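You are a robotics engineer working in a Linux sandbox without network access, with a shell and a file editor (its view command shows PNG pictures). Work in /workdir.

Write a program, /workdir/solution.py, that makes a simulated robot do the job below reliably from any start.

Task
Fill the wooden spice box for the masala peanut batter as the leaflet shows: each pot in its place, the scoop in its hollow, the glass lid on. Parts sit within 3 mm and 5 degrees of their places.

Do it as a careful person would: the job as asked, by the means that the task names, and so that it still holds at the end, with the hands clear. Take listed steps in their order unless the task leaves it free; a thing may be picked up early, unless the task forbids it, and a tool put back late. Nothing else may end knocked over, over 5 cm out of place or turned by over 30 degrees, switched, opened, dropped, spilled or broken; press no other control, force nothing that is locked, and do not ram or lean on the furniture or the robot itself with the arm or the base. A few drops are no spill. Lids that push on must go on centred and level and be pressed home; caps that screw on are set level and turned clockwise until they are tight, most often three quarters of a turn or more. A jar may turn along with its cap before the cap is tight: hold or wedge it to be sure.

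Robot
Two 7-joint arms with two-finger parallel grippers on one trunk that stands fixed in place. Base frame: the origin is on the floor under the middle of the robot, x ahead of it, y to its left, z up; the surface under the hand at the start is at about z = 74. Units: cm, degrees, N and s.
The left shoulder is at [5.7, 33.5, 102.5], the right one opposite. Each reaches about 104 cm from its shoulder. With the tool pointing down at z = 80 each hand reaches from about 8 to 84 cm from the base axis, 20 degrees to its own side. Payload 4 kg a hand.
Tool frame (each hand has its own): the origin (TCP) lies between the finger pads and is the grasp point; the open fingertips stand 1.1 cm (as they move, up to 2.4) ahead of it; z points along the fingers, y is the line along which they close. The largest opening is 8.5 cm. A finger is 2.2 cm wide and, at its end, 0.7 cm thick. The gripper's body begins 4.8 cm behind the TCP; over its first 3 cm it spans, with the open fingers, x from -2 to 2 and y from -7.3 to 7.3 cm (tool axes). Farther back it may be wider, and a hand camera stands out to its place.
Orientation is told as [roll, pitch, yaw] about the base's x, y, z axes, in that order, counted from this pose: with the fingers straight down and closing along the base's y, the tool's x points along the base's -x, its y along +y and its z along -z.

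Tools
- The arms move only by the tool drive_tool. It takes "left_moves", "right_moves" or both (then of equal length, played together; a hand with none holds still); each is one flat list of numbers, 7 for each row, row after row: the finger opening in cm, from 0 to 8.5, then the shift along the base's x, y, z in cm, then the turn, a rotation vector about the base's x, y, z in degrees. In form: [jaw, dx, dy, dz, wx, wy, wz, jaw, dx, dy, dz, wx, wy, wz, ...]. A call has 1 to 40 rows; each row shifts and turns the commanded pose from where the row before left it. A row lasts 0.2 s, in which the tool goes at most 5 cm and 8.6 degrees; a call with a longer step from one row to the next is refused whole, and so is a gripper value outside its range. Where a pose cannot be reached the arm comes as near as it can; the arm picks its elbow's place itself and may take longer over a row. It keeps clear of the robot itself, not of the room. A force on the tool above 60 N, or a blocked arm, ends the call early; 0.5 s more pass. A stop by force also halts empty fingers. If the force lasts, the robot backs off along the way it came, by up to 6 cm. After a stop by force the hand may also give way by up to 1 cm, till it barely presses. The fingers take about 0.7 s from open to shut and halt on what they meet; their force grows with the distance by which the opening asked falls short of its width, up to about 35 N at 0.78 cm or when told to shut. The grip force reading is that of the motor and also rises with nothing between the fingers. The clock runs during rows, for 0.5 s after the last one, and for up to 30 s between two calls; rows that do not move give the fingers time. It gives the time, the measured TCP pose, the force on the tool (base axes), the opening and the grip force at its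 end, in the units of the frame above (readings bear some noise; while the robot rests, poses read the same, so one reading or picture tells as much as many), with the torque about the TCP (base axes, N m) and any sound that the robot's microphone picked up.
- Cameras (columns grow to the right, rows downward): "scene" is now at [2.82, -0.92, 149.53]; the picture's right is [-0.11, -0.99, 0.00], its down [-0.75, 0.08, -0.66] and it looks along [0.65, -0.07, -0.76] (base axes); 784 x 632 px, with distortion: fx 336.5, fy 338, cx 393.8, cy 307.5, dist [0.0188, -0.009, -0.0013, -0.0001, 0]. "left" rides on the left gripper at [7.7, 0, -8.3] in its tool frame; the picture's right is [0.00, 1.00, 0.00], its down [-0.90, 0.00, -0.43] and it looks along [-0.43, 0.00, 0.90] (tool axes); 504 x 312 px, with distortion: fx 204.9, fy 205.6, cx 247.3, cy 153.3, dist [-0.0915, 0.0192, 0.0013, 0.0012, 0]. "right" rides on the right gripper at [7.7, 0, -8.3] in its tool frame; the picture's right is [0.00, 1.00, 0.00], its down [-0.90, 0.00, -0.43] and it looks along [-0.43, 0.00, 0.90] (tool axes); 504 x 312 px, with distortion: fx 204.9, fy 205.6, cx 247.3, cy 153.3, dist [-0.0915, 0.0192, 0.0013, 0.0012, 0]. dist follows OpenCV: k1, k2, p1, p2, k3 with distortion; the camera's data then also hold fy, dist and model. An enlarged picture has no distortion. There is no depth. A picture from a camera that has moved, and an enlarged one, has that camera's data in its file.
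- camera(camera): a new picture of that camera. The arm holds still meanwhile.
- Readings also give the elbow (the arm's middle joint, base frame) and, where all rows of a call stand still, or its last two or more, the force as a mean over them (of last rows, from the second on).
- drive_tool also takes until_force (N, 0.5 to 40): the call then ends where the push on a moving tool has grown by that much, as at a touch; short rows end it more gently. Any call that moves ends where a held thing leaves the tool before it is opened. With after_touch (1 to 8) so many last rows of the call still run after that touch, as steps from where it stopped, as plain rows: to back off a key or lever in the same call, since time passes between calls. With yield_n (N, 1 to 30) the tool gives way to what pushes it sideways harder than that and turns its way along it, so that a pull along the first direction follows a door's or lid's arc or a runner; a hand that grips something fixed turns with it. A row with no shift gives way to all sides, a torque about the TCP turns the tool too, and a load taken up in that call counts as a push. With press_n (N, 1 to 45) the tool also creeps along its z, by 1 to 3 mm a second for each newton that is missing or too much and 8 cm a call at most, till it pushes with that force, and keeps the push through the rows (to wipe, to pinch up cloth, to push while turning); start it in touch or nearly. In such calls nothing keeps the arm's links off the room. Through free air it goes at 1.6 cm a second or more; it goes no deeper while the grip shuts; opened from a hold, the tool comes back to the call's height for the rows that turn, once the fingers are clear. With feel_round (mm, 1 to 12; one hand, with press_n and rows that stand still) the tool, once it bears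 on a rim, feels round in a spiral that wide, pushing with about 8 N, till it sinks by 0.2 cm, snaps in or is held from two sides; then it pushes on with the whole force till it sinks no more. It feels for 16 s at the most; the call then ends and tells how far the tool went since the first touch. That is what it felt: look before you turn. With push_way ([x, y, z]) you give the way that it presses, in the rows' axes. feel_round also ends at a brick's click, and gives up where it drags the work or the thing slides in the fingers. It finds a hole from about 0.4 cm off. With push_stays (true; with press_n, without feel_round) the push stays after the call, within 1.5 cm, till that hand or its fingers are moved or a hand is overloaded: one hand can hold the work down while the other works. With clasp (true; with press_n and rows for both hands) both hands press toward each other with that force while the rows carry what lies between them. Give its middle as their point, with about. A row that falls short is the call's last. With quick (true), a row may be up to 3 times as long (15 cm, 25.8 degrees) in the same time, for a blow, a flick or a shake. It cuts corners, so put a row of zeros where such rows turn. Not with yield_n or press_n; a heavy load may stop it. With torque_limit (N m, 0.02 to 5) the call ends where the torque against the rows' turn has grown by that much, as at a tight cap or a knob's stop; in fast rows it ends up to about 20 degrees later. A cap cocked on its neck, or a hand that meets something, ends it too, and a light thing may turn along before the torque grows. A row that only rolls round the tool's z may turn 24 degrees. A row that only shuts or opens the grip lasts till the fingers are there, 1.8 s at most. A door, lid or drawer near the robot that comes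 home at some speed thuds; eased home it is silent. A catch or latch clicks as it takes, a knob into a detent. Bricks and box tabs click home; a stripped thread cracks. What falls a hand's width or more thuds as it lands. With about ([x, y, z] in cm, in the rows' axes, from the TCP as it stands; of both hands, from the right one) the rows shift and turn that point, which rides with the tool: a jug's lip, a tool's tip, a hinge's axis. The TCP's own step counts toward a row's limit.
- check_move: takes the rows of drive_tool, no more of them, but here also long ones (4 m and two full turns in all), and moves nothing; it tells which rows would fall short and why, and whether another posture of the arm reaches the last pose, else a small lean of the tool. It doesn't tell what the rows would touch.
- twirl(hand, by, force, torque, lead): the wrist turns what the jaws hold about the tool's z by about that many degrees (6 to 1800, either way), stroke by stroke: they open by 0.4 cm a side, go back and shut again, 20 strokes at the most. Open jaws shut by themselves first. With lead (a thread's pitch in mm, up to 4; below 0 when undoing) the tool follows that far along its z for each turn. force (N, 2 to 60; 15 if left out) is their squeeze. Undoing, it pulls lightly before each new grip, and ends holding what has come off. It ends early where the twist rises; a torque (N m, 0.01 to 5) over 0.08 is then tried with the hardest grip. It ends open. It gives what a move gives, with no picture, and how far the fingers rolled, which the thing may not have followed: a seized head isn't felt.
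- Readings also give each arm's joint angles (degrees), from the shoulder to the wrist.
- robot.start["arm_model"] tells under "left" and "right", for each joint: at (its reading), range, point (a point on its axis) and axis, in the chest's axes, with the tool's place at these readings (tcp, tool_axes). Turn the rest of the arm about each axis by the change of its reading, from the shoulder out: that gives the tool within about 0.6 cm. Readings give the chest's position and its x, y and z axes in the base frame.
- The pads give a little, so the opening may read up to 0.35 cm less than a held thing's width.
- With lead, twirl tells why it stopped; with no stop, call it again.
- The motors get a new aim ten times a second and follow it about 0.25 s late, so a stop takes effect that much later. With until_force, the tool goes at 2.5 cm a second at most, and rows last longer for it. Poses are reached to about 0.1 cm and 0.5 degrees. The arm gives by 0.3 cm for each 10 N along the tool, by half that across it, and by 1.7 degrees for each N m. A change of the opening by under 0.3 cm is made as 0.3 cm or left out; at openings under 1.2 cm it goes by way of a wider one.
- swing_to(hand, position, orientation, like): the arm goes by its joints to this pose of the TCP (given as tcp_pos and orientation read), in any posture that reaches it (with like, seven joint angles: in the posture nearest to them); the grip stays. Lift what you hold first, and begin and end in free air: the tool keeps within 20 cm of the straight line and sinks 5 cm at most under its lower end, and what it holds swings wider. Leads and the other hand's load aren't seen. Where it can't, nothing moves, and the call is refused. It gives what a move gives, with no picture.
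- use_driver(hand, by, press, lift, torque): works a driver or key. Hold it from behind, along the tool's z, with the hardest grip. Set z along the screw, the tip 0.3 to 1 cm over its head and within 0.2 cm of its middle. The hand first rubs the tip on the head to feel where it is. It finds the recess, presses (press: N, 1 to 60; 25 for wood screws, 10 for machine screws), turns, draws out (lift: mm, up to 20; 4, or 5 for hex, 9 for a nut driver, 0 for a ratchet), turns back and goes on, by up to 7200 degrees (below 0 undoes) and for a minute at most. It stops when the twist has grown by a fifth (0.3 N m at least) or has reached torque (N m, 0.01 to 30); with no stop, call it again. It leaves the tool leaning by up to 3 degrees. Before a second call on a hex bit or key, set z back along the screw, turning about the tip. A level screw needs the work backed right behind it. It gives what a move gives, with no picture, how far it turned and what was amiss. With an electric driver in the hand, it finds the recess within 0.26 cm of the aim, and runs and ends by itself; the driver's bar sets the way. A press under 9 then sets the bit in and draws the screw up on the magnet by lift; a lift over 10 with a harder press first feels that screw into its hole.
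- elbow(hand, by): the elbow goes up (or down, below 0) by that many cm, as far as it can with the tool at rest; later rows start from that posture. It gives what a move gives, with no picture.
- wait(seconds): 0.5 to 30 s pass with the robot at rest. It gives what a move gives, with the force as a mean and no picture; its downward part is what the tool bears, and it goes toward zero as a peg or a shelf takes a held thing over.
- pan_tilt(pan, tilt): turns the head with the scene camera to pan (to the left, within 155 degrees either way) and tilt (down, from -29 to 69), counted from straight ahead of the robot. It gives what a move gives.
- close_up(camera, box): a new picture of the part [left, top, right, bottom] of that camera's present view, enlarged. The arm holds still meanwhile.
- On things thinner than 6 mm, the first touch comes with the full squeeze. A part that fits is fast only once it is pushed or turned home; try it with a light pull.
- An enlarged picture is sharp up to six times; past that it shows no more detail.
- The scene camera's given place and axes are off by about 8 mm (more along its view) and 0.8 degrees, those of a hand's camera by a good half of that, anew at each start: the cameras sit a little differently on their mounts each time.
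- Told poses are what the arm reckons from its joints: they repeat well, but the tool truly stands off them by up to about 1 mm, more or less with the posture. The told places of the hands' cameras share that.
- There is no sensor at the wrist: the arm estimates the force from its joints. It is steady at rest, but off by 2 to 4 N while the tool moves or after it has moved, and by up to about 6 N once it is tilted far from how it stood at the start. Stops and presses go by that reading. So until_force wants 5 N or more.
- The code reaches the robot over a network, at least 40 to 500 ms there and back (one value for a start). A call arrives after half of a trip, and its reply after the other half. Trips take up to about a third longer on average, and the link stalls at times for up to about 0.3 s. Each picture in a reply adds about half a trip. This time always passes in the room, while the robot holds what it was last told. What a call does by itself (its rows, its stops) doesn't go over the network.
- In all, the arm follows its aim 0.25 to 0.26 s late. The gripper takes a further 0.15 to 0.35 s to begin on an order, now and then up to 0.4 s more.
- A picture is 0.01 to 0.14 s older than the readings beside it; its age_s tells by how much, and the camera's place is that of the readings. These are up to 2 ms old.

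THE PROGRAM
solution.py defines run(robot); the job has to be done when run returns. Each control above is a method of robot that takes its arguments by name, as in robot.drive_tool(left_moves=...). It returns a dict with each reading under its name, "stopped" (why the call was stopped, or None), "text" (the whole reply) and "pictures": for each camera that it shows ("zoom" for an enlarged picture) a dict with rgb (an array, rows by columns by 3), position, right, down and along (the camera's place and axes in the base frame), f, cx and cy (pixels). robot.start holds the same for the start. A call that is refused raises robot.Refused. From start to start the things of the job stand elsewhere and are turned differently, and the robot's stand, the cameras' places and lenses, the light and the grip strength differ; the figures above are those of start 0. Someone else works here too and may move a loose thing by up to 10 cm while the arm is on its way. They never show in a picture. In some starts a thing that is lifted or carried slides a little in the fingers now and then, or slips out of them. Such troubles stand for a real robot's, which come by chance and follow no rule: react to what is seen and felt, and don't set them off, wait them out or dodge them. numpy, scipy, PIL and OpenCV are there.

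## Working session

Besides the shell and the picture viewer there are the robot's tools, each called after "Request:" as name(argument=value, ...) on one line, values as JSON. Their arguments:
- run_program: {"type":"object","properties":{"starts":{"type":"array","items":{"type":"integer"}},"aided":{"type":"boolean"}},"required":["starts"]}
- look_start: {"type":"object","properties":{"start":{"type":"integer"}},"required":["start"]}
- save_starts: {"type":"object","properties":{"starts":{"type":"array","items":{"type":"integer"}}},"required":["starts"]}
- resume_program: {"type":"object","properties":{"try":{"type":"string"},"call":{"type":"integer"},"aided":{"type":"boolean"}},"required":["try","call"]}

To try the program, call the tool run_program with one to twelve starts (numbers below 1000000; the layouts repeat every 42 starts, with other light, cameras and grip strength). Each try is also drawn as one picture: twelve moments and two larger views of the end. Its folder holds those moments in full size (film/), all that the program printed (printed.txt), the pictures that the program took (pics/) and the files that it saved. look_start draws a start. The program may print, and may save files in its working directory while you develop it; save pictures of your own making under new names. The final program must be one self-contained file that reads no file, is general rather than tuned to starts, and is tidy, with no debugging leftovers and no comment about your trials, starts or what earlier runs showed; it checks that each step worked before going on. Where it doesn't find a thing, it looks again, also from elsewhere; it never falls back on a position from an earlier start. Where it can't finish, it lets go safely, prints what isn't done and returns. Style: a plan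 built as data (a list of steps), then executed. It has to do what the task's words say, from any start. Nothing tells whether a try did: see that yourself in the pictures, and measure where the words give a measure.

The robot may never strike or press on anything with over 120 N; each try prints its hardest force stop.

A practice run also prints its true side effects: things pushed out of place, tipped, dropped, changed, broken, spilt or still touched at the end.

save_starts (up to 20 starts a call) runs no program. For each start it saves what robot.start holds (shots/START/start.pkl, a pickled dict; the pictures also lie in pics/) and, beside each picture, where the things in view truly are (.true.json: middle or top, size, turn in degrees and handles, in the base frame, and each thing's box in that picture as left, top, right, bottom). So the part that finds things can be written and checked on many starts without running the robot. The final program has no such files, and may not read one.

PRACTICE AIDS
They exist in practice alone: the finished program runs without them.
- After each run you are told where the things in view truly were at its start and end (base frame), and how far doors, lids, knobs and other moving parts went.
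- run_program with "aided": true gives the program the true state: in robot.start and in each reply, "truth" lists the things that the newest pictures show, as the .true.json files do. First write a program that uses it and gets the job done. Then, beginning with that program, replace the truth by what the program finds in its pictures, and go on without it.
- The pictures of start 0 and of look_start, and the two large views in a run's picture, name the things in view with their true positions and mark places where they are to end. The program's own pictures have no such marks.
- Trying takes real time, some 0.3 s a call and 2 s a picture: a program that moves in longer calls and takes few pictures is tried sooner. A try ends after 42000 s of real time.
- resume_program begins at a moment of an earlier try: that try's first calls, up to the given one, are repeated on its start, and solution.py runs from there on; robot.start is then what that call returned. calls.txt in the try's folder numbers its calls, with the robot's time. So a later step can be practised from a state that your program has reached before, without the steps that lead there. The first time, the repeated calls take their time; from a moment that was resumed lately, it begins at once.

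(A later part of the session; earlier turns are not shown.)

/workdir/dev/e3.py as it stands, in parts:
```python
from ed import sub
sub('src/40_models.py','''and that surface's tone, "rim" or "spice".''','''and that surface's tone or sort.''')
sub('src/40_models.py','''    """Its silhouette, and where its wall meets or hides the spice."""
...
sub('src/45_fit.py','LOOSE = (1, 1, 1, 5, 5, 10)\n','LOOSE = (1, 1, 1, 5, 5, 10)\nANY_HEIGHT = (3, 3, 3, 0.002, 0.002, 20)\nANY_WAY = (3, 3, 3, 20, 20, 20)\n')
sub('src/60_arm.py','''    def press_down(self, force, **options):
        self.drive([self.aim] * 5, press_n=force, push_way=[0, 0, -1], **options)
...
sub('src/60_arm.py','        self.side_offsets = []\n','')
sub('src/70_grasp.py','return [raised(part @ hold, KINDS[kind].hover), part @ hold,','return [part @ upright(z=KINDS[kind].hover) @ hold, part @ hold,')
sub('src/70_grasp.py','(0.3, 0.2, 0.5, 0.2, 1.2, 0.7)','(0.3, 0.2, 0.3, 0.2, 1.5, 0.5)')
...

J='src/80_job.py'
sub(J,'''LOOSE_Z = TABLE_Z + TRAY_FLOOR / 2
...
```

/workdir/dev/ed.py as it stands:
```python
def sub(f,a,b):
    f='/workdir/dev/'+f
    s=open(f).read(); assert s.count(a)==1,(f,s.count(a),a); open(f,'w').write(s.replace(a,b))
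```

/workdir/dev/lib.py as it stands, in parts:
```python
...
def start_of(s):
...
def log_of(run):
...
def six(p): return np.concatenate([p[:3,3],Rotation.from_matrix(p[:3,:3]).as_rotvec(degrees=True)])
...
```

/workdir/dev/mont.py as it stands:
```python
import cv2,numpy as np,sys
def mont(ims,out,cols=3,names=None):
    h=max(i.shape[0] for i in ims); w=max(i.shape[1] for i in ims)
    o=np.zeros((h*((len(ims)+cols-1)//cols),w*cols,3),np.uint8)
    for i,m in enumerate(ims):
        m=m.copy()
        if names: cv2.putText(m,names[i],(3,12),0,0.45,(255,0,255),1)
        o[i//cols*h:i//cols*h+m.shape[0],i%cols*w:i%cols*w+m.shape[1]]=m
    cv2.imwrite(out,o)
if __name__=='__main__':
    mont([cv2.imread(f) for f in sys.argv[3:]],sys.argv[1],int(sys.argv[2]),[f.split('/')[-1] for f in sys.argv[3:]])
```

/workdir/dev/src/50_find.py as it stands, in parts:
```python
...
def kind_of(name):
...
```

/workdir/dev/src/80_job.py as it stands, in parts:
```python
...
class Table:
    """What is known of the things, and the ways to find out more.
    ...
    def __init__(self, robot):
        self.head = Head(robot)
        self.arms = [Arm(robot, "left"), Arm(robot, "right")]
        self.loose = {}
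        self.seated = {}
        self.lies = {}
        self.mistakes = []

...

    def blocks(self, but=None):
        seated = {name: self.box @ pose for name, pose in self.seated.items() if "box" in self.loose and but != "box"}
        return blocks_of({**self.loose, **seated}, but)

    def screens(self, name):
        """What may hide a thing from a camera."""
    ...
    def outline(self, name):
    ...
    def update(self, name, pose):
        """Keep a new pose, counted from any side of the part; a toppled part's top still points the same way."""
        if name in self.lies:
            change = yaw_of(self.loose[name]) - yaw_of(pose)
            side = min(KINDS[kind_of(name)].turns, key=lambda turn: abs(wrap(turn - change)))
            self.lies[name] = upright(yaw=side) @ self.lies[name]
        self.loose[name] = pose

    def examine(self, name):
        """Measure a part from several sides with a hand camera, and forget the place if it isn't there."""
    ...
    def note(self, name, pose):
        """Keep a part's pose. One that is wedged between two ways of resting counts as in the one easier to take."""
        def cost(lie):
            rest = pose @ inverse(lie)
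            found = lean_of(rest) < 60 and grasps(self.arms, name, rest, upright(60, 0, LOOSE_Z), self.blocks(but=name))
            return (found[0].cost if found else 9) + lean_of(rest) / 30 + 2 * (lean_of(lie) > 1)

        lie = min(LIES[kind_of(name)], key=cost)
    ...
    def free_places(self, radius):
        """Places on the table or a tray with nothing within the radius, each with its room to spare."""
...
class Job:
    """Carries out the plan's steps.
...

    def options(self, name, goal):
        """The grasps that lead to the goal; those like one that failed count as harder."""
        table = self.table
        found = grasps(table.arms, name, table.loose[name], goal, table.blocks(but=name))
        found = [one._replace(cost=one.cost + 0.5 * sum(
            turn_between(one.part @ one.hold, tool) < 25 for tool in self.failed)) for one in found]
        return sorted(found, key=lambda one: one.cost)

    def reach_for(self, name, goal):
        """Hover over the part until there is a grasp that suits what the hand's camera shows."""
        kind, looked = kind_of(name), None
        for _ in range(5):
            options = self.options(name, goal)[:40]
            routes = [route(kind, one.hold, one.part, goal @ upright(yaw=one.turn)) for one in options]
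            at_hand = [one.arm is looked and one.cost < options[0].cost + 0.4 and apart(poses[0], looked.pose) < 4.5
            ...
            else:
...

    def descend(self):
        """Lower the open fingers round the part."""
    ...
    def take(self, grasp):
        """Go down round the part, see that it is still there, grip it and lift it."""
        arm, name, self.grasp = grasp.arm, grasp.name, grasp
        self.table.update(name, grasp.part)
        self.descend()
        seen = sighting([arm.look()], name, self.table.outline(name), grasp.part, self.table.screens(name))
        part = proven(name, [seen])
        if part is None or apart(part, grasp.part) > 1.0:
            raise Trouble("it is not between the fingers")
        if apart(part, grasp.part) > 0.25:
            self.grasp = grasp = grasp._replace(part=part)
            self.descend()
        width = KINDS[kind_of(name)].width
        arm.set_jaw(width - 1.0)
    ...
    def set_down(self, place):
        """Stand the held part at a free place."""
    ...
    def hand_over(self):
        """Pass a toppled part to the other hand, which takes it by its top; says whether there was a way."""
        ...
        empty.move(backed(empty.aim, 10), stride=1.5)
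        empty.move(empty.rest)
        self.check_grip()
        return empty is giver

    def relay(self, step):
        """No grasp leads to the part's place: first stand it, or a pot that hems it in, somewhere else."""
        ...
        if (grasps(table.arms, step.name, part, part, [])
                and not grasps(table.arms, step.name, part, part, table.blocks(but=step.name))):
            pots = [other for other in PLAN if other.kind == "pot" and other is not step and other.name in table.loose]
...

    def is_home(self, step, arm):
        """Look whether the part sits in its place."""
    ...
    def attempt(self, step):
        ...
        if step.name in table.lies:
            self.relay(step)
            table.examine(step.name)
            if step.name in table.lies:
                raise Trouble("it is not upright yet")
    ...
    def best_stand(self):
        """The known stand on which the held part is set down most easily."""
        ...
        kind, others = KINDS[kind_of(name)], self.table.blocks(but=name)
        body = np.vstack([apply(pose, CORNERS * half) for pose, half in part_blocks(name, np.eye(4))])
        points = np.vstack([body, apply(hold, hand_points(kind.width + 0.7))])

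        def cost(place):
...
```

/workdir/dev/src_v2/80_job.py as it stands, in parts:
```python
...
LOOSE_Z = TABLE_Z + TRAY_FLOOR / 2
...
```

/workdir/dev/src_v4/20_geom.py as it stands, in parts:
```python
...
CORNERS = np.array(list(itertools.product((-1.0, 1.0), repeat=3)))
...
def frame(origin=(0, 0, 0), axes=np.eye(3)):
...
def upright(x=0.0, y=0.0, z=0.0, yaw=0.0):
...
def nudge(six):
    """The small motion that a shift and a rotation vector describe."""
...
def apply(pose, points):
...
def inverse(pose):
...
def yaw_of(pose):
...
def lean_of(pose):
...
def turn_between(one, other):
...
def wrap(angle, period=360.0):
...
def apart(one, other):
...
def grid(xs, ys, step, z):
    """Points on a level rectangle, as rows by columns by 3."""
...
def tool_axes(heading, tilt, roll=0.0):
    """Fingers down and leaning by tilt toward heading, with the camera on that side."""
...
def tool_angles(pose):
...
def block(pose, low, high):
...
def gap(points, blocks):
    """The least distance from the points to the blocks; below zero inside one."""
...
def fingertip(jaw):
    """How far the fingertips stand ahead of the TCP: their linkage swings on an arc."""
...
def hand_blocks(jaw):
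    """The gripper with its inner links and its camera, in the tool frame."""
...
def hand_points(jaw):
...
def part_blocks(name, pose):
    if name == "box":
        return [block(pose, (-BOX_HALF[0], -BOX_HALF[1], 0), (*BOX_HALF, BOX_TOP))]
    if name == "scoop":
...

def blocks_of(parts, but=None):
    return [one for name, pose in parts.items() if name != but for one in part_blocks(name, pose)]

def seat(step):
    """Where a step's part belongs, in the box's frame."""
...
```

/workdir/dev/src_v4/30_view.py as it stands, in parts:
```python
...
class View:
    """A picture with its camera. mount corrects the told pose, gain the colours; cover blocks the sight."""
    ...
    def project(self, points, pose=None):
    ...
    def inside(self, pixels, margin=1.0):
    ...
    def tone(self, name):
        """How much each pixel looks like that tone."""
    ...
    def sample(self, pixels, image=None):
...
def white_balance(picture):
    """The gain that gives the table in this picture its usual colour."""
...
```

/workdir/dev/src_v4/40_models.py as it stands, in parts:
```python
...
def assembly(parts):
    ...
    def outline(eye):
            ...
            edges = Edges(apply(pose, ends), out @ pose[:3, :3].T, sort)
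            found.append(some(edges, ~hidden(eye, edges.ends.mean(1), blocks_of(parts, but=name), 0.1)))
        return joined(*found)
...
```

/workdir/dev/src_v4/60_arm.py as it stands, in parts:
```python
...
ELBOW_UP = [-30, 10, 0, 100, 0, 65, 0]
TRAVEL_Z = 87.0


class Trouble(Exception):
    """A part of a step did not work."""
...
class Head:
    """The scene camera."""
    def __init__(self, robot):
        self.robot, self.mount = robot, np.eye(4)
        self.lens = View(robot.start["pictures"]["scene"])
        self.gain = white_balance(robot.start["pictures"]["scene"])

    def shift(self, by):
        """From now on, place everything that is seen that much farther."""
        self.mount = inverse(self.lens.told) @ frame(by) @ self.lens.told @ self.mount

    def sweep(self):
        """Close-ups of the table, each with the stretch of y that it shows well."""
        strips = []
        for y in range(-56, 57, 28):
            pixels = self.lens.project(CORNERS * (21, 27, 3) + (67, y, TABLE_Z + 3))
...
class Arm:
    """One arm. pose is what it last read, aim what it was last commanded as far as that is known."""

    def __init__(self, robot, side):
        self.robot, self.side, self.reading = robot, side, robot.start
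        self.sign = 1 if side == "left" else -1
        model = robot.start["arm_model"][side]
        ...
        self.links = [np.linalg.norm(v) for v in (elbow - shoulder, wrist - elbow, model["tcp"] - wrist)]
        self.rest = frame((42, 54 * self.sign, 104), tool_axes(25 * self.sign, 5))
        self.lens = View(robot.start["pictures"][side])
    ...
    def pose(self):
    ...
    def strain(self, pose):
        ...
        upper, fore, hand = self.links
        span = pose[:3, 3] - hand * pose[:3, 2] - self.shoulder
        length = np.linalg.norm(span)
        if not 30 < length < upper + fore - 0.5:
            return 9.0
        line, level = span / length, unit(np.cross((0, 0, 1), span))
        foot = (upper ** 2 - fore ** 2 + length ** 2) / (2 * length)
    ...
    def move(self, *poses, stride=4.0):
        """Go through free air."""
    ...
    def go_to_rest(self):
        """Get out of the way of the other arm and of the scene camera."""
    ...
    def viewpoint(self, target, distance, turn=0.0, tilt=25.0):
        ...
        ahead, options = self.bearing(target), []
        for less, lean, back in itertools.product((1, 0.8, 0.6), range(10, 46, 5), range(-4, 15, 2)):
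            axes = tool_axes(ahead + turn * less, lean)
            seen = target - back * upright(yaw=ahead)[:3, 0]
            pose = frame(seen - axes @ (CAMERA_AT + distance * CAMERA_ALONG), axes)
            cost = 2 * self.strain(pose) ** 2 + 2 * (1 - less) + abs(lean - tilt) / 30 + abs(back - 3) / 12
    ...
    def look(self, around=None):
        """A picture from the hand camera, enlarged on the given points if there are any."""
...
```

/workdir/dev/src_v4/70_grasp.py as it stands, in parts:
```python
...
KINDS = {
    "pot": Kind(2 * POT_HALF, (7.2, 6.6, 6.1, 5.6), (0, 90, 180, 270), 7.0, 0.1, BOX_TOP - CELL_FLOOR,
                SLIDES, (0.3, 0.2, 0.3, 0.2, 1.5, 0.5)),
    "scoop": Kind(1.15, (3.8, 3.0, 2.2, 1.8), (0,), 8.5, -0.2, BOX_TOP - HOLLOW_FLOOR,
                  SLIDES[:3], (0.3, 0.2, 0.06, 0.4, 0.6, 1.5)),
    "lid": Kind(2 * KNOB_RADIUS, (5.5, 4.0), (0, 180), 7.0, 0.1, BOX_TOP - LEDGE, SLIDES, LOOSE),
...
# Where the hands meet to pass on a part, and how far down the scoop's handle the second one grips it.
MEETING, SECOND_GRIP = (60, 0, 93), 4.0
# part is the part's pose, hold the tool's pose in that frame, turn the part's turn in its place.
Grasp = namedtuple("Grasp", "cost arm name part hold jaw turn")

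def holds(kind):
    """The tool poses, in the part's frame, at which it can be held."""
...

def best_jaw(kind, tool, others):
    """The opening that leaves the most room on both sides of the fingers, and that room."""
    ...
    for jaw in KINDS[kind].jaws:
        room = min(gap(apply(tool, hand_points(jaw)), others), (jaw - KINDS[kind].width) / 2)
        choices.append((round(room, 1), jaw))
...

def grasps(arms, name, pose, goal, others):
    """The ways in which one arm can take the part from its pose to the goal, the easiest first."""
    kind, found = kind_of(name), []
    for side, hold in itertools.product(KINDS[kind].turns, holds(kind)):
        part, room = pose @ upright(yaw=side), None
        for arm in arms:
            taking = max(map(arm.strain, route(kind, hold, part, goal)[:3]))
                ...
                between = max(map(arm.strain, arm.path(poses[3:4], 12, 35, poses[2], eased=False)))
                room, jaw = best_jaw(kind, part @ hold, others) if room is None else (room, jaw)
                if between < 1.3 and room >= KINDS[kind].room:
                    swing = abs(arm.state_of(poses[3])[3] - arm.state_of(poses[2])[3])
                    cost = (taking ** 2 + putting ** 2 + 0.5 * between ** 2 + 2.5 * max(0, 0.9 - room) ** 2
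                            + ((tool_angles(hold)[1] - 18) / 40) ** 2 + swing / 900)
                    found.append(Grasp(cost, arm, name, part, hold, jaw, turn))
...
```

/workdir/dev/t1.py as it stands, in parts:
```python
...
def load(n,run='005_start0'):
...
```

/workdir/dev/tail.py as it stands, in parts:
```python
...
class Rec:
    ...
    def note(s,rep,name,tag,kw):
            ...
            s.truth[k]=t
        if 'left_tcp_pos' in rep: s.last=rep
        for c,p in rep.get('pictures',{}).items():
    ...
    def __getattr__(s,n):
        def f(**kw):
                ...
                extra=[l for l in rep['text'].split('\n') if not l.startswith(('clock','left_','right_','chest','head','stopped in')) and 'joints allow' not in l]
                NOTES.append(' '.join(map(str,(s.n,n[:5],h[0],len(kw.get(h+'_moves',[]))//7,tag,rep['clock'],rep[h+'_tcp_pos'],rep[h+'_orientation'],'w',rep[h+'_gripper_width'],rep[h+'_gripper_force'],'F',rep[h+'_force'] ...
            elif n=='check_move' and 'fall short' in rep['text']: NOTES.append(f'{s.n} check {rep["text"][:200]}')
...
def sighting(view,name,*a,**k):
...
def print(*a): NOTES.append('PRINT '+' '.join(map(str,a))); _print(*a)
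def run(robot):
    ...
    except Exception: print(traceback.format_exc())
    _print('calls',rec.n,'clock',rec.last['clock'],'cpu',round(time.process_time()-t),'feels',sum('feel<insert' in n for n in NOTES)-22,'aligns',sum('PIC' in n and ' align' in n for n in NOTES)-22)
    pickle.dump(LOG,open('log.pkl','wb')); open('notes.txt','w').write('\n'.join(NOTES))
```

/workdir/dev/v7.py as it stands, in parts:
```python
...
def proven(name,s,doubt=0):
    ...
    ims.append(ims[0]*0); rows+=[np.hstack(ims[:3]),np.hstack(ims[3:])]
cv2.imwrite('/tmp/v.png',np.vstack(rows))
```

```bash
cd /workdir/dev; cat > g3.py <<'E'
from lib import *
import lib
class R:
    def __init__(s,st): s.start=st
cases=[('016_start49','white'),('016_start49','orange'),('016_start49','scoop'),('016_start51','scoop'),('016_start56','red')]
S=[]
for run,name in cases:
    L=log_of(run); e=[e for e in L if e['name']==name and 'free_places' in e['tag']][-1]
    S.append((run,name,e['loose'],e['seated'],e['lies']))
pickle.dump(S,open('S.pkl','wb'))
E
python g3.py; cat > g4.py <<'E'
from lib import *
import lib
class R:
    def __init__(s,st): s.start=st
_holds=holds
for run,name,loose,seated,lies in pickle.load(open('S.pkl','rb')):
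    d,_=start_of(int(run.split('start')[1])%42); T=Table(R(d)); T.loose,T.seated,T.lies=loose,seated,lies
    true=loose[name]@lies.get(name,np.eye(4)); print(run,name,six(true),'up',true[:3,2])
    for i,lie in enumerate(LIES[kind_of(name)]):
        rest=true@inverse(lie)
        if lean_of(rest)>75: continue
        for roll in (0,12,-12,24,-24):
            piv=frame((0,0,fingertip(KINDS[kind_of(name)].width)-.8))
            lib.holds=lambda k:[h@piv@nudge(np.array((0,0,0,roll,0,0.)))@inverse(piv) for h in _holds(k)]
            g=grasps(T.arms,name,rest,upright(60,0,LOOSE_Z),T.blocks(but=name))
            g0=grasps(T.arms,name,rest,upright(60,0,LOOSE_Z),[])
            print('  lie',i,'lean %.0f'%lean_of(rest),'roll',roll,len(g),len(g0),g and (round(g[0].cost,2),g[0].jaw,tool_angles(g[0].part@g[0].hold)), 'best room',max([best_jaw(kind_of(name),x.part@x.hold,T.blocks(but=name)) for x in g0],default=None))
E
python g4.py
```

```text
016_start49 white [ 80.54  -8.39  77.41 -25.45  35.76 -12.42] up [0.61 0.33 0.72]
  lie 0 lean 44 roll 0 0 0 [] best room None
  lie 0 lean 44 roll 12 0 0 [] best room None
  lie 0 lean 44 roll -12 0 0 [] best room None
  lie 0 lean 44 roll 24 0 0 [] best room None
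  lie 0 lean 44 roll -24 0 0 [] best room None
  lie 2 lean 62 roll 0 0 26 [] best room (np.float64(-0.2), 5.6)
  lie 2 lean 62 roll 12 0 16 [] best room (np.float64(-0.0), 7.2)
  lie 2 lean 62 roll -12 8 26 (np.float64(1.6), 5.6, array([-55.28,  -5.55,  34.49])) best room (np.float64(0.3), 6.1)
  lie 2 lean 62 roll 24 4 9 (np.float64(0.84), 7.2, array([-141.52,  -39.08,  -17.52])) best room (np.float64(0.9), 7.2)
  lie 2 lean 62 roll -24 10 10 (np.float64(0.79), 7.2, array([-58.9 ,  -2.1 ,  22.24])) best room (np.float64(1.0), 7.2)
  lie 3 lean 59 roll 0 0 31 [] best room (np.float64(-0.4), 5.6)
  lie 3 lean 59 roll 12 7 37 (np.float64(1.54), 5.6, array([121.1 ,   2.1 , -34.24])) best room (np.float64(0.4), 5.6)
  lie 3 lean 59 roll -12 0 27 [] best room (np.float64(-0.3), 5.6)
  lie 3 lean 59 roll 24 12 22 (np.float64(1.0), 7.2, array([113.86,  -4.82, -22.42])) best room (np.float64(1.0), 7.2)
  lie 3 lean 59 roll -24 0 15 [] best room (np.float64(-0.0), 7.2)
016_start49 orange [ 71.47  -1.26  77.9  -29.45 -53.94  49.21] up [-0.86  0.02  0.51]
  lie 0 lean 59 roll 0 0 14 [] best room (np.float64(-0.2), 5.6)
  lie 0 lean 59 roll 12 16 40 (np.float64(1.92), 5.6, array([141.08, -29.61, -21.81])) best room (np.float64(0.1), 5.6)
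  lie 0 lean 59 roll -12 2 34 (np.float64(3.34), 5.6, array([-131.24,  -12.89,   34.87])) best room (np.float64(0.1), 5.6)
  lie 0 lean 59 roll 24 5 12 (np.float64(3.27), 5.6, array([149.74, -16.88,  -6.37])) best room (np.float64(0.1), 5.6)
  lie 0 lean 59 roll -24 21 26 (np.float64(0.77), 7.2, array([-138.56,   -5.96,   21.66])) best room (np.float64(1.1), 7.2)
  lie 2 lean 45 roll 0 0 18 [] best room (np.float64(-0.5), 6.1)
  lie 2 lean 45 roll 12 0 14 [] best room (np.float64(-0.9), 5.6)
  lie 2 lean 45 roll -12 0 21 [] best room (np.float64(-0.4), 5.6)
  lie 2 lean 45 roll 24 0 13 [] best room (np.float64(-0.3), 7.2)
  lie 2 lean 45 roll -24 3 13 (np.float64(2.05), 7.2, array([-22.72,   3.83,   5.  ])) best room (np.float64(0.2), 7.2)
  lie 4 lean 61 roll 0 0 26 [] best room (np.float64(-0.1), 5.6)
  lie 4 lean 61 roll 12 12 32 (np.float64(1.11), 7.2, array([ 27.14,  -8.05, -33.93])) best room (np.float64(0.4), 6.1)
  lie 4 lean 61 roll -12 0 17 [] best room (np.float64(-0.5), 6.1)
  lie 4 lean 61 roll 24 6 13 (np.float64(0.21), 7.2, array([ 27.14,  -8.05, -21.93])) best room (np.float64(1.1), 7.2)
  lie 4 lean 61 roll -24 0 15 [] best room (np.float64(-0.3), 6.1)
016_start49 scoop [  59.14   -1.34   74.05   -2.83    4.61 -107.8 ] up [ 0.07 -0.03  1.  ]
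  lie 0 lean 5 roll 0 0 17 [] best room (np.float64(-0.5), 1.8)
  lie 0 lean 5 roll 12 0 15 [] best room (np.float64(-0.4), 1.8)
  lie 0 lean 5 roll -12 0 3 [] best room (np.float64(-0.4), 1.8)
  lie 0 lean 5 roll 24 4 6 (np.float64(3.8), 1.8, array([-107.07,    9.6 ,   19.31])) best room (np.float64(-0.2), 1.8)
  lie 0 lean 5 roll -24 0 0 [] best room None
016_start51 scoop [  57.72   -9.49   75.72  123.17 -129.63   -1.95] up [-0.03  0.   -1.  ]
  lie 3 lean 2 roll 0 0 21 [] best room (np.float64(-0.6), 1.8)
  lie 3 lean 2 roll 12 0 14 [] best room (np.float64(-0.5), 2.2)
  lie 3 lean 2 roll -12 0 10 [] best room (np.float64(-0.4), 1.8)
  lie 3 lean 2 roll 24 3 3 (np.float64(3.72), 1.8, array([-92.62,   9.99,  22.26])) best room (np.float64(-0.2), 1.8)
  lie 3 lean 2 roll -24 0 0 [] best room None
016_start56 red [ 83.88   6.07  78.28 -31.03 105.59  46.25] up [ 0.62  0.74 -0.27]
  lie 1 lean 73 roll 0 1 13 (np.float64(2.91), 5.6, array([159.3 , -50.18,  24.62])) best room (np.float64(0.2), 5.6)
  lie 1 lean 73 roll 12 0 8 [] best room (np.float64(-0.2), 7.2)
  lie 1 lean 73 roll -12 0 11 [] best room (np.float64(-0.5), 7.2)
  lie 1 lean 73 roll 24 0 7 [] best room (np.float64(-1.2), 6.6)
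  lie 1 lean 73 roll -24 0 4 [] best room (np.float64(-0.7), 5.6)
  lie 3 lean 23 roll 0 0 0 [] best room None
  lie 3 lean 23 roll 12 0 0 [] best room None
  lie 3 lean 23 roll -12 0 0 [] best room None
  lie 3 lean 23 roll 24 1 1 (np.float64(1.32), 7.2, array([-30.32,  31.51,   5.77])) best room (1.2, 7.2)
  lie 3 lean 23 roll -24 0 0 [] best room None
  lie 5 lean 75 roll 0 0 13 [] best room (np.float64(-0.7), 7.2)
  lie 5 lean 75 roll 12 0 9 [] best room (np.float64(0.0), 7.2)
  lie 5 lean 75 roll -12 0 14 [] best room (np.float64(-0.3), 6.6)
  lie 5 lean 75 roll 24 0 4 [] best room (np.float64(-1.6), 7.2)
  lie 5 lean 75 roll -24 1 16 (np.float64(1.58), 5.6, array([-78.35,  -4.58,  43.49])) best room (np.float64(0.3), 5.6)
```

```bash
cd /workdir/dev; python - <<'E'
from ed import sub
sub('src/20_geom.py','''        return [block(pose, (-BOX_HALF[0], -BOX_HALF[1], 0), (*BOX_HALF, BOX_TOP))]''',
'''        return [block(pose, (-x, -y, 0), (x, y, top)) for (x, y), top in ((BOX_HALF, LEDGE), (BLOCK_HALF, BOX_TOP))]''')
sub('src/20_geom.py','''def blocks_of(parts, but=None):''','''def corners_of(blocks):
    return np.vstack([apply(pose, CORNERS * half) for pose, half in blocks])


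def blocks_of(parts, but=None):''')
# the wall
sub('src/60_arm.py','''TRAVEL_Z = 87.0
''','''TRAVEL_Z = 87.0
REST = {"left": (36, 46, 104), "right": (42, -54, 104)}
HAND_CORNERS = corners_of(hand_blocks(8.5))
''')
sub('src/60_arm.py','''        self.lens = View(robot.start["pictures"]["scene"])
        self.gain = white_balance(robot.start["pictures"]["scene"])

''','''        self.gain = white_balance(robot.start["pictures"]["scene"])
        self.lens = View(robot.start["pictures"]["scene"], gain=self.gain)

    def table_end(self):
        """How far the table reaches to the left, where it meets the wall."""
        spots = grid((55, 85), (50, 100), 0.5, TABLE_Z)
        on_table = self.lens.sample(self.lens.project(spots), self.lens.tone("table")) > 0.5
        return spots[on_table.mean(1) > 0.25, 0, 1].max(initial=62)

''')
sub('src/60_arm.py','''    def __init__(self, robot, side):
        self.robot, self.side, self.reading = robot, side, robot.start
''','''    def __init__(self, robot, side, wall):
        self.robot, self.side, self.wall, self.reading = robot, side, wall, robot.start
''')
sub('src/60_arm.py','''frame((42, 54 * self.sign, 104), tool_axes(25 * self.sign, 5))''','''frame(REST[side], tool_axes(25 * self.sign, 5))''')
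sub('src/60_arm.py','''        span = pose[:3, 3] - hand * pose[:3, 2] - self.shoulder
        length = np.linalg.norm(span)
        if not 30 < length < upper + fore - 0.5:
            return 9.0
''','''        wrist = pose[:3, 3] - hand * pose[:3, 2]
        span, leftmost = wrist - self.shoulder, max(wrist[1] + 7, pose[1, 3] + (HAND_CORNERS @ pose[1, :3]).max())
        length = np.linalg.norm(span)
        if not 30 < length < upper + fore - 0.5 or leftmost > self.wall:
            return 9.0
''')
sub('src/60_arm.py','''        for less, lean, back in itertools.product((1, 0.8, 0.6), range(10, 46, 5), range(-4, 15, 2)):
            axes = tool_axes(ahead + turn * less, lean)
            seen = target - back * upright(yaw=ahead)[:3, 0]
''','''        for less, lean, back in itertools.product((1, 0.8, 0.6), range(10, 46, 5), range(-4, 15, 2)):
            axes = tool_axes(ahead + turn * less, lean)
            seen = np.minimum(target - back * upright(yaw=ahead)[:3, 0], (np.inf, self.wall - 13, np.inf))
''')
sub('src/80_job.py','''[Arm(robot, "left"), Arm(robot, "right")]''','''[Arm(robot, side, self.head.table_end()) for side in ("left", "right")]''')
sub('src/70_grasp.py','MEETING, SECOND_GRIP = (60, 0, 93), 4.0','MEETING, SECOND_GRIP = (60, -12, 93), 4.0')
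sub('src/80_job.py','''        empty.move(empty.rest)
''','''        empty.go_to_rest()
''')
# rolled grasps
sub('src/70_grasp.py','''def best_jaw(kind, tool, others):''','''def best_jaw(kind, tool, others, roll=0):''')
sub('src/70_grasp.py','''        room = min(gap(apply(tool, hand_points(jaw)), others), (jaw - KINDS[kind].width) / 2)''',
'''        room = min(gap(apply(tool, hand_points(jaw)), others), (jaw - KINDS[kind].width * (1 + abs(roll) / 100)) / 2)''')
sub('src/70_grasp.py','''def grasps(arms, name, pose, goal, others):
    """The ways in which one arm can take the part from its pose to the goal, the easiest first."""
    kind, found = kind_of(name), []
    for side, hold in itertools.product(KINDS[kind].turns, holds(kind)):
        part, room = pose @ upright(yaw=side), None
        for arm in arms:''','''def grasps(arms, name, pose, goal, others, rolls=SQUARE):
    """The ways in which one arm can take the part from its pose to the goal, the easiest first."""
    kind, found = kind_of(name), []
    floor = block(upright(*pose[:2, 3], corners_of(part_blocks(name, pose))[:, 2].min()), (-20, -20, -9), (20, 20, 0))
    for side, hold, roll in itertools.product(KINDS[kind].turns, holds(kind), rolls):
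        pads = hold @ frame((0, 0, fingertip(KINDS[kind].width) - 0.8))
        part, room = pose @ upright(yaw=side) @ pads @ nudge((0, 0, 0, roll, 0, 0)) @ inverse(pads), None
        for arm in arms:''')
sub('src/70_grasp.py','''                room, jaw = best_jaw(kind, part @ hold, others) if room is None else (room, jaw)
''','''                if room is None:
                    room, jaw = best_jaw(kind, part @ hold, others + [floor] * (roll != 0), roll)
''')
sub('src/70_grasp.py','''((tool_angles(hold)[1] - 18) / 40) ** 2 + swing / 900)''','''((tool_angles(hold)[1] - 18) / 40) ** 2 + swing / 900 + abs(roll) / 40)''')
sub('src/70_grasp.py','''# part is the part's pose, hold the tool's pose in that frame, turn the part's turn in its place.
''','''# How far the fingers may be rolled against the part's sides; askew, they turn it square as they close.
SQUARE, ASKEW = (0,), (-24, -12, 12, 24)
# part is the part's pose once gripped, hold the tool's pose in that frame, turn the part's turn in its place.
''')
sub('src/80_job.py','''            change = yaw_of(self.loose[name]) - yaw_of(pose)
            side = min(KINDS[kind_of(name)].turns, key=lambda turn: abs(wrap(turn - change)))
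            self.lies[name] = upright(yaw=side) @ self.lies[name]
''','''            sides = [upright(yaw=turn) for turn in KINDS[kind_of(name)].turns]
            self.lies[name] = min(sides, key=lambda side: turn_between(pose @ side, self.loose[name])) @ self.lies[name]
''')
sub('src/80_job.py','''            rest = pose @ inverse(lie)
            found = lean_of(rest) < 60 and grasps(self.arms, name, rest, upright(60, 0, LOOSE_Z), self.blocks(but=name))
            return (found[0].cost if found else 9) + lean_of(rest) / 30 + 2 * (lean_of(lie) > 1)
''','''            rest, effort = pose @ inverse(lie), 20
            for rolls, extra in ((SQUARE, 0), (ASKEW, 4)) if lean_of(rest) < 65 else ():
                found = grasps(self.arms, name, rest, upright(60, 0, LOOSE_Z), self.blocks(but=name), rolls)
                if found:
                    effort = found[0].cost + extra
                    break
            return effort + lean_of(rest) / 30 + 2 * (lean_of(lie) > 1)
''')
sub('src/80_job.py','''    def options(self, name, goal):''','''    def options(self, name, goal, rolls=SQUARE):''')
sub('src/80_job.py','''table.loose[name], goal, table.blocks(but=name))''','''table.loose[name], goal, table.blocks(but=name), rolls)''')
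sub('src/80_job.py','''    def reach_for(self, name, goal):''','''    def reach_for(self, name, goal, rolls=SQUARE):''')
sub('src/80_job.py','''self.options(name, goal)[:40]''','''self.options(name, goal, rolls)[:40]''')
sub('src/80_job.py','''        arm, name, self.grasp = grasp.arm, grasp.name, grasp
        self.table.update(name, grasp.part)
        self.descend()
        seen = sighting([arm.look()], name, self.table.outline(name), grasp.part, self.table.screens(name))
        part = proven(name, [seen])
        if part is None or apart(part, grasp.part) > 1.0:
            raise Trouble("it is not between the fingers")
        if apart(part, grasp.part) > 0.25:
            self.grasp = grasp = grasp._replace(part=part)
            self.descend()
''','''        table, arm, name, self.grasp = self.table, grasp.arm, grasp.name, grasp
        self.descend()
        expected = table.loose[name]
        seen = proven(name, [sighting([arm.look()], name, table.outline(name), expected, table.screens(name))])
        if seen is None or apart(seen, expected) > 1.0:
            raise Trouble("it is not between the fingers")
        if apart(seen, expected) > 0.25:
            self.grasp = grasp = grasp._replace(part=seen @ inverse(expected) @ grasp.part)
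            self.descend()
        table.update(name, grasp.part)
''')
s=open('src/80_job.py').read()
a=s.index('    def relay(self, step):'); b=s.index('    def is_home(')
s=s[:a]+'''    def hindrance(self, step):
        """The step of the nearest loose pot if such pots keep the fingers from the part, or else the step itself."""
        table, part = self.table, self.table.loose[step.name]
        pots = [other for other in PLAN if other.kind == "pot" and other is not step and other.name in table.loose]
        if self.options(step.name, part) or not grasps(
                table.arms, step.name, part, part, table.blocks(step.name, *(pot.name for pot in pots))):
            return step
        return min(pots, key=lambda pot: apart(table.loose[pot.name], part))

    def stopovers(self, step, places, rolls):
        """The places to which the part can be brought and from which it can go on to its own, the best first."""
        table, others, found = self.table, self.table.blocks(step.name), []
        for place, spare in places:
            onward = grasps(table.arms, step.name, place, table.box @ seat(step), others)
            there = onward and self.options(step.name, place, rolls)
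            if there:
                room = best_jaw(step.kind, place @ upright(yaw=there[0].turn) @ there[0].hold, others)[0]
                found.append((there[0].cost + onward[0].cost + 3 * max(0, 1 - min(room, spare)), place))
        return [place for _, place in sorted(found, key=lambda choice: choice[0])]

    def relay(self, step):
        """Stand a part upright at a free place."""
        radius, yaws = {"pot": (3.9, (0, 45)), "scoop": (5.9, range(0, 360, 45)), "lid": (17, (0,))}[step.kind]
        places = [(upright(*spot, yaw), spare) for spot, spare in self.table.free_places(radius) for yaw in yaws]
        self.stands += [(step.name, place) for place, _ in places]
        for rolls in (SQUARE, ASKEW):
            for place in self.stopovers(step, places, rolls)[:3]:
                grasp = self.reach_for(step.name, place, rolls)
                if grasp:
                    self.take(grasp)
                    passed_on = step.name in self.table.lies and self.hand_over()
                    self.set_down(self.best_stand() if passed_on else place @ upright(yaw=grasp.turn))
                    return
        raise Trouble("neither arm can bring it to its place")

'''+s[b:]
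s=s.replace('''            self.relay(step)
            table.examine(step.name)
            if step.name in table.lies:''','''            self.relay(self.hindrance(step))
            table.examine(step.name)
            if step.name in table.lies:''')
s=s.replace('''                self.relay(step)
            grasp = self.reach_for''','''                self.relay(self.hindrance(step))
            grasp = self.reach_for''')
s=s.replace('''    def blocks(self, but=None):
        seated = {name: self.box @ pose for name, pose in self.seated.items() if "box" in self.loose and but != "box"}
        return blocks_of({**self.loose, **seated}, but)
''','''    def blocks(self, *but):
        """The shapes of all things but the named ones."""
        boxed = self.seated if "box" in self.loose and "box" not in but else {}
        return blocks_of({**self.loose, **{name: self.box @ pose for name, pose in boxed.items()}}, *but)
''')
s=s.replace('blocks(but=name)','blocks(name)').replace('blocks(but=step.name)','blocks(step.name)')
s=s.replace('''        body = np.vstack([apply(pose, CORNERS * half) for pose, half in part_blocks(name, np.eye(4))])
        points = np.vstack([body, apply(hold, hand_points(kind.width + 0.7))])
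''','''        points = np.vstack([corners_of(part_blocks(name, np.eye(4))), apply(hold, hand_points(kind.width + 0.7))])
''')
open('src/80_job.py','w').write(s)
sub('src/20_geom.py','''def blocks_of(parts, but=None):
    return [one for name, pose in parts.items() if name != but for''','''def blocks_of(parts, *but):
    return [one for name, pose in parts.items() if name not in but for''')
sub('src/40_models.py','blocks_of(parts, but=name)','blocks_of(parts, name)')
s=open('tail.py').read()
s=s.replace("'w',rep[h+'_gripper_width']","'E',rep[h+'_elbow'][1:],'w',rep[h+'_gripper_width']")
s=s.replace("_print('calls',rec.n,","_print('wall',rec.job.table.arms[0].wall,'elbow',rec.elbow,'leant',sum('leant' in n for n in NOTES),'calls',rec.n,")
s=s.replace("s.n=0;","s.n=0; s.elbow=0;").replace("if 'left_tcp_pos' in rep: s.last=rep","if 'left_tcp_pos' in rep: s.last=rep; s.elbow=max(s.elbow,rep['left_elbow'][1])")
open('tail.py','w').write(s)
E
grep -n "but=" src/*; cat > g4.py <<'E'
from lib import *
import lib,time
class R:
    Refused=Exception
    def __init__(s,st): s.start=st
print([Head(R(start_of(s)[0])).table_end() for s in range(30)])
for run,name,loose,seated,lies in pickle.load(open('S.pkl','rb')):
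    d,_=start_of(int(run.split('start')[1])%42); J=Job(R(d)); T=J.table; T.loose,T.seated,T.lies=loose,seated,lies
    true=loose[name]@lies.get(name,np.eye(4)); t=time.time(); T.note(name,true); print(run,name,six(true),'lean',lean_of(T.loose[name]),name in T.lies,time.time()-t)
    step=[s for s in PLAN if s.name==name][0]
    print('  hind',J.hindrance(step).name)
    for rolls in (SQUARE,ASKEW):
        g=J.options(name,upright(60,10,LOOSE_Z),rolls); print('  ',len(g),g and (round(g[0].cost,2),g[0].jaw,tool_angles(g[0].part@g[0].hold)),time.time()-t)
E
python g4.py
```

```text
[np.float64(78.0), np.float64(100.0), np.float64(67.5), np.float64(72.5), np.float64(100.0), np.float64(66.5), np.float64(75.0), np.float64(100.0), np.float64(76.5), np.float64(67.5), np.float64(75.5), np.float64(100.0), np.float64(77.5), np.float64(72.5), np.float64(67.5), np.float64(70.5), np.float64(80.0), np.float64(86.0), np.float64(68.0), np.float64(69.5), np.float64(72.0), np.float64(65.0), np.float64(69.5), np.float64(79.5), np.float64(77.0), np.float64(68.5), np.float64(90.0), np.float64(69.5), np.float64(78.5), np.float64(69.5)]
016_start49 white [ 80.54  -8.39  77.41 -25.45  35.76 -12.42] lean 59.03228893142193 True 0.8425207138061523
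  hind white
   0 [] 1.057319164276123
   38 (np.float64(0.98), 7.2, array([106.49, -11.66, -23.48])) 1.4866831302642822
016_start49 orange [ 71.47  -1.26  77.9  -29.45 -53.94  49.21] lean 59.352021165360654 False 1.5012702941894531
  hind orange
   0 [] 1.7779793739318848
   60 (np.float64(0.94), 7.2, array([-127.44,  -16.28,   23.82])) 2.3844823837280273
016_start49 scoop [  59.14   -1.34   74.05   -2.83    4.61 -107.8 ] lean 4.641204630653518 False 0.053488731384277344
  hind scoop
   12 (np.float64(1.99), 1.8, array([-107.89,   -0.37,   -4.63])) 0.15312552452087402
   23 (np.float64(2.48), 1.8, array([-107.07,    9.6 ,    7.31])) 0.2572009563446045
016_start51 scoop [  57.72   -9.49   75.72  123.17 -129.63   -1.95] lean 1.7183278984788133 True 0.056557416915893555
  hind scoop
   16 (np.float64(2.17), 1.8, array([-92.62,   9.99,  -1.74])) 0.16005444526672363
   20 (np.float64(2.94), 1.8, array([-92.62,   9.99,  10.26])) 0.2727539539337158
016_start56 red [ 83.88   6.07  78.28 -31.03 105.59  46.25] lean 22.94778132086292 True 0.03419828414916992
  hind red
   0 [] 0.05266213417053223
   1 (np.float64(2.42), 7.2, array([-30.32,  31.51,   5.77])) 0.07973241806030273
```

```bash
cd /workdir/dev; cat > w2.py <<'E'
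from lib import *
ims=[]
for s in (1,4,7,11,21,0):
    d,T=start_of(s); p=d['pictures']['scene']; v=View(p,gain=white_balance(p))
    spots=grid((50,92),(40,110),.25,74); uv=v.project(spots); t=v.sample(uv,v.tone('table'))
    ims.append(np.hstack([np.clip(v.sample(uv),0,255)[...,::-1],np.repeat(t[...,None],3,2)*255]).astype(np.uint8))
cv2.imwrite('/tmp/v.png',np.vstack([np.hstack(ims[:3]),np.hstack(ims[3:])]))
E
python w2.py
```

```text
(no output)
```

View /tmp/v.png

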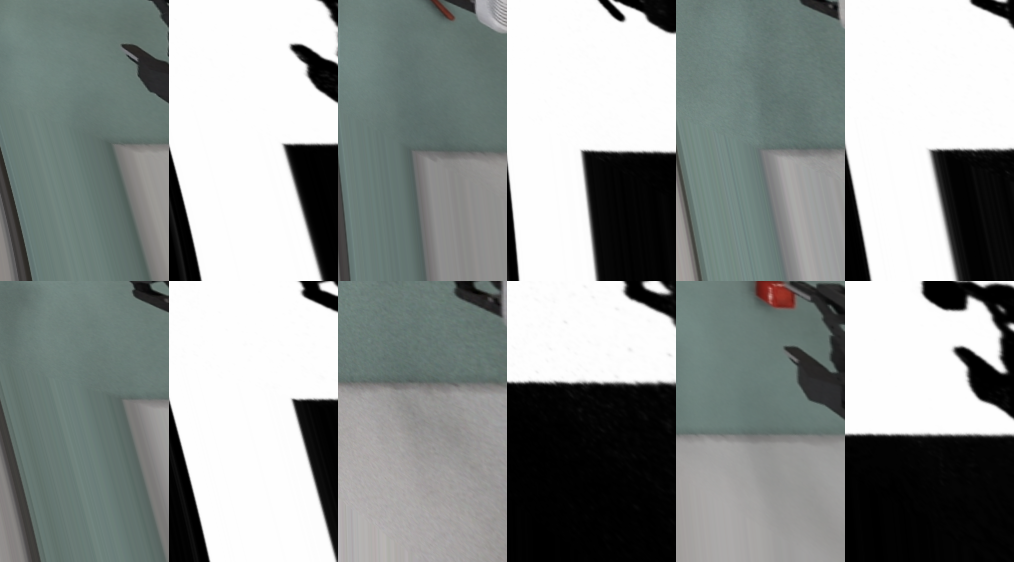

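```bash
cd /workdir/dev; python - <<'E'
from ed import sub
sub('src/60_arm.py','''        spots = grid((55, 85), (50, 100), 0.5, TABLE_Z)
        on_table = self.lens.sample(self.lens.project(spots), self.lens.tone("table")) > 0.5
        return spots[on_table.mean(1) > 0.25, 0, 1].max(initial=62)
''','''        spots = grid((55, 90), (50, 100), 0.5, TABLE_Z)
        pixels = self.lens.project(spots)
        on_table = (self.lens.sample(pixels, self.lens.tone("table")) > 0.5) & self.lens.inside(pixels)
        return spots[on_table.sum(1) > 8, 0, 1].max(initial=62)
''')
E
python g4.py | head -1 | sed 's/np.float64//g'; ./build.sh chaos.py
```

```text
[(78.0), (75.5), (67.5), (72.5), (77.5), (66.5), (75.0), (77.0), (76.5), (67.5), (75.5), (69.5), (77.5), (72.5), (67.5), (71.0), (80.0), (86.0), (68.0), (69.5), (72.0), (65.5), (69.5), (80.0), (77.0), (68.5), (90.0), (69.5), (78.5), (69.5)]
1727 ../solution.py
```

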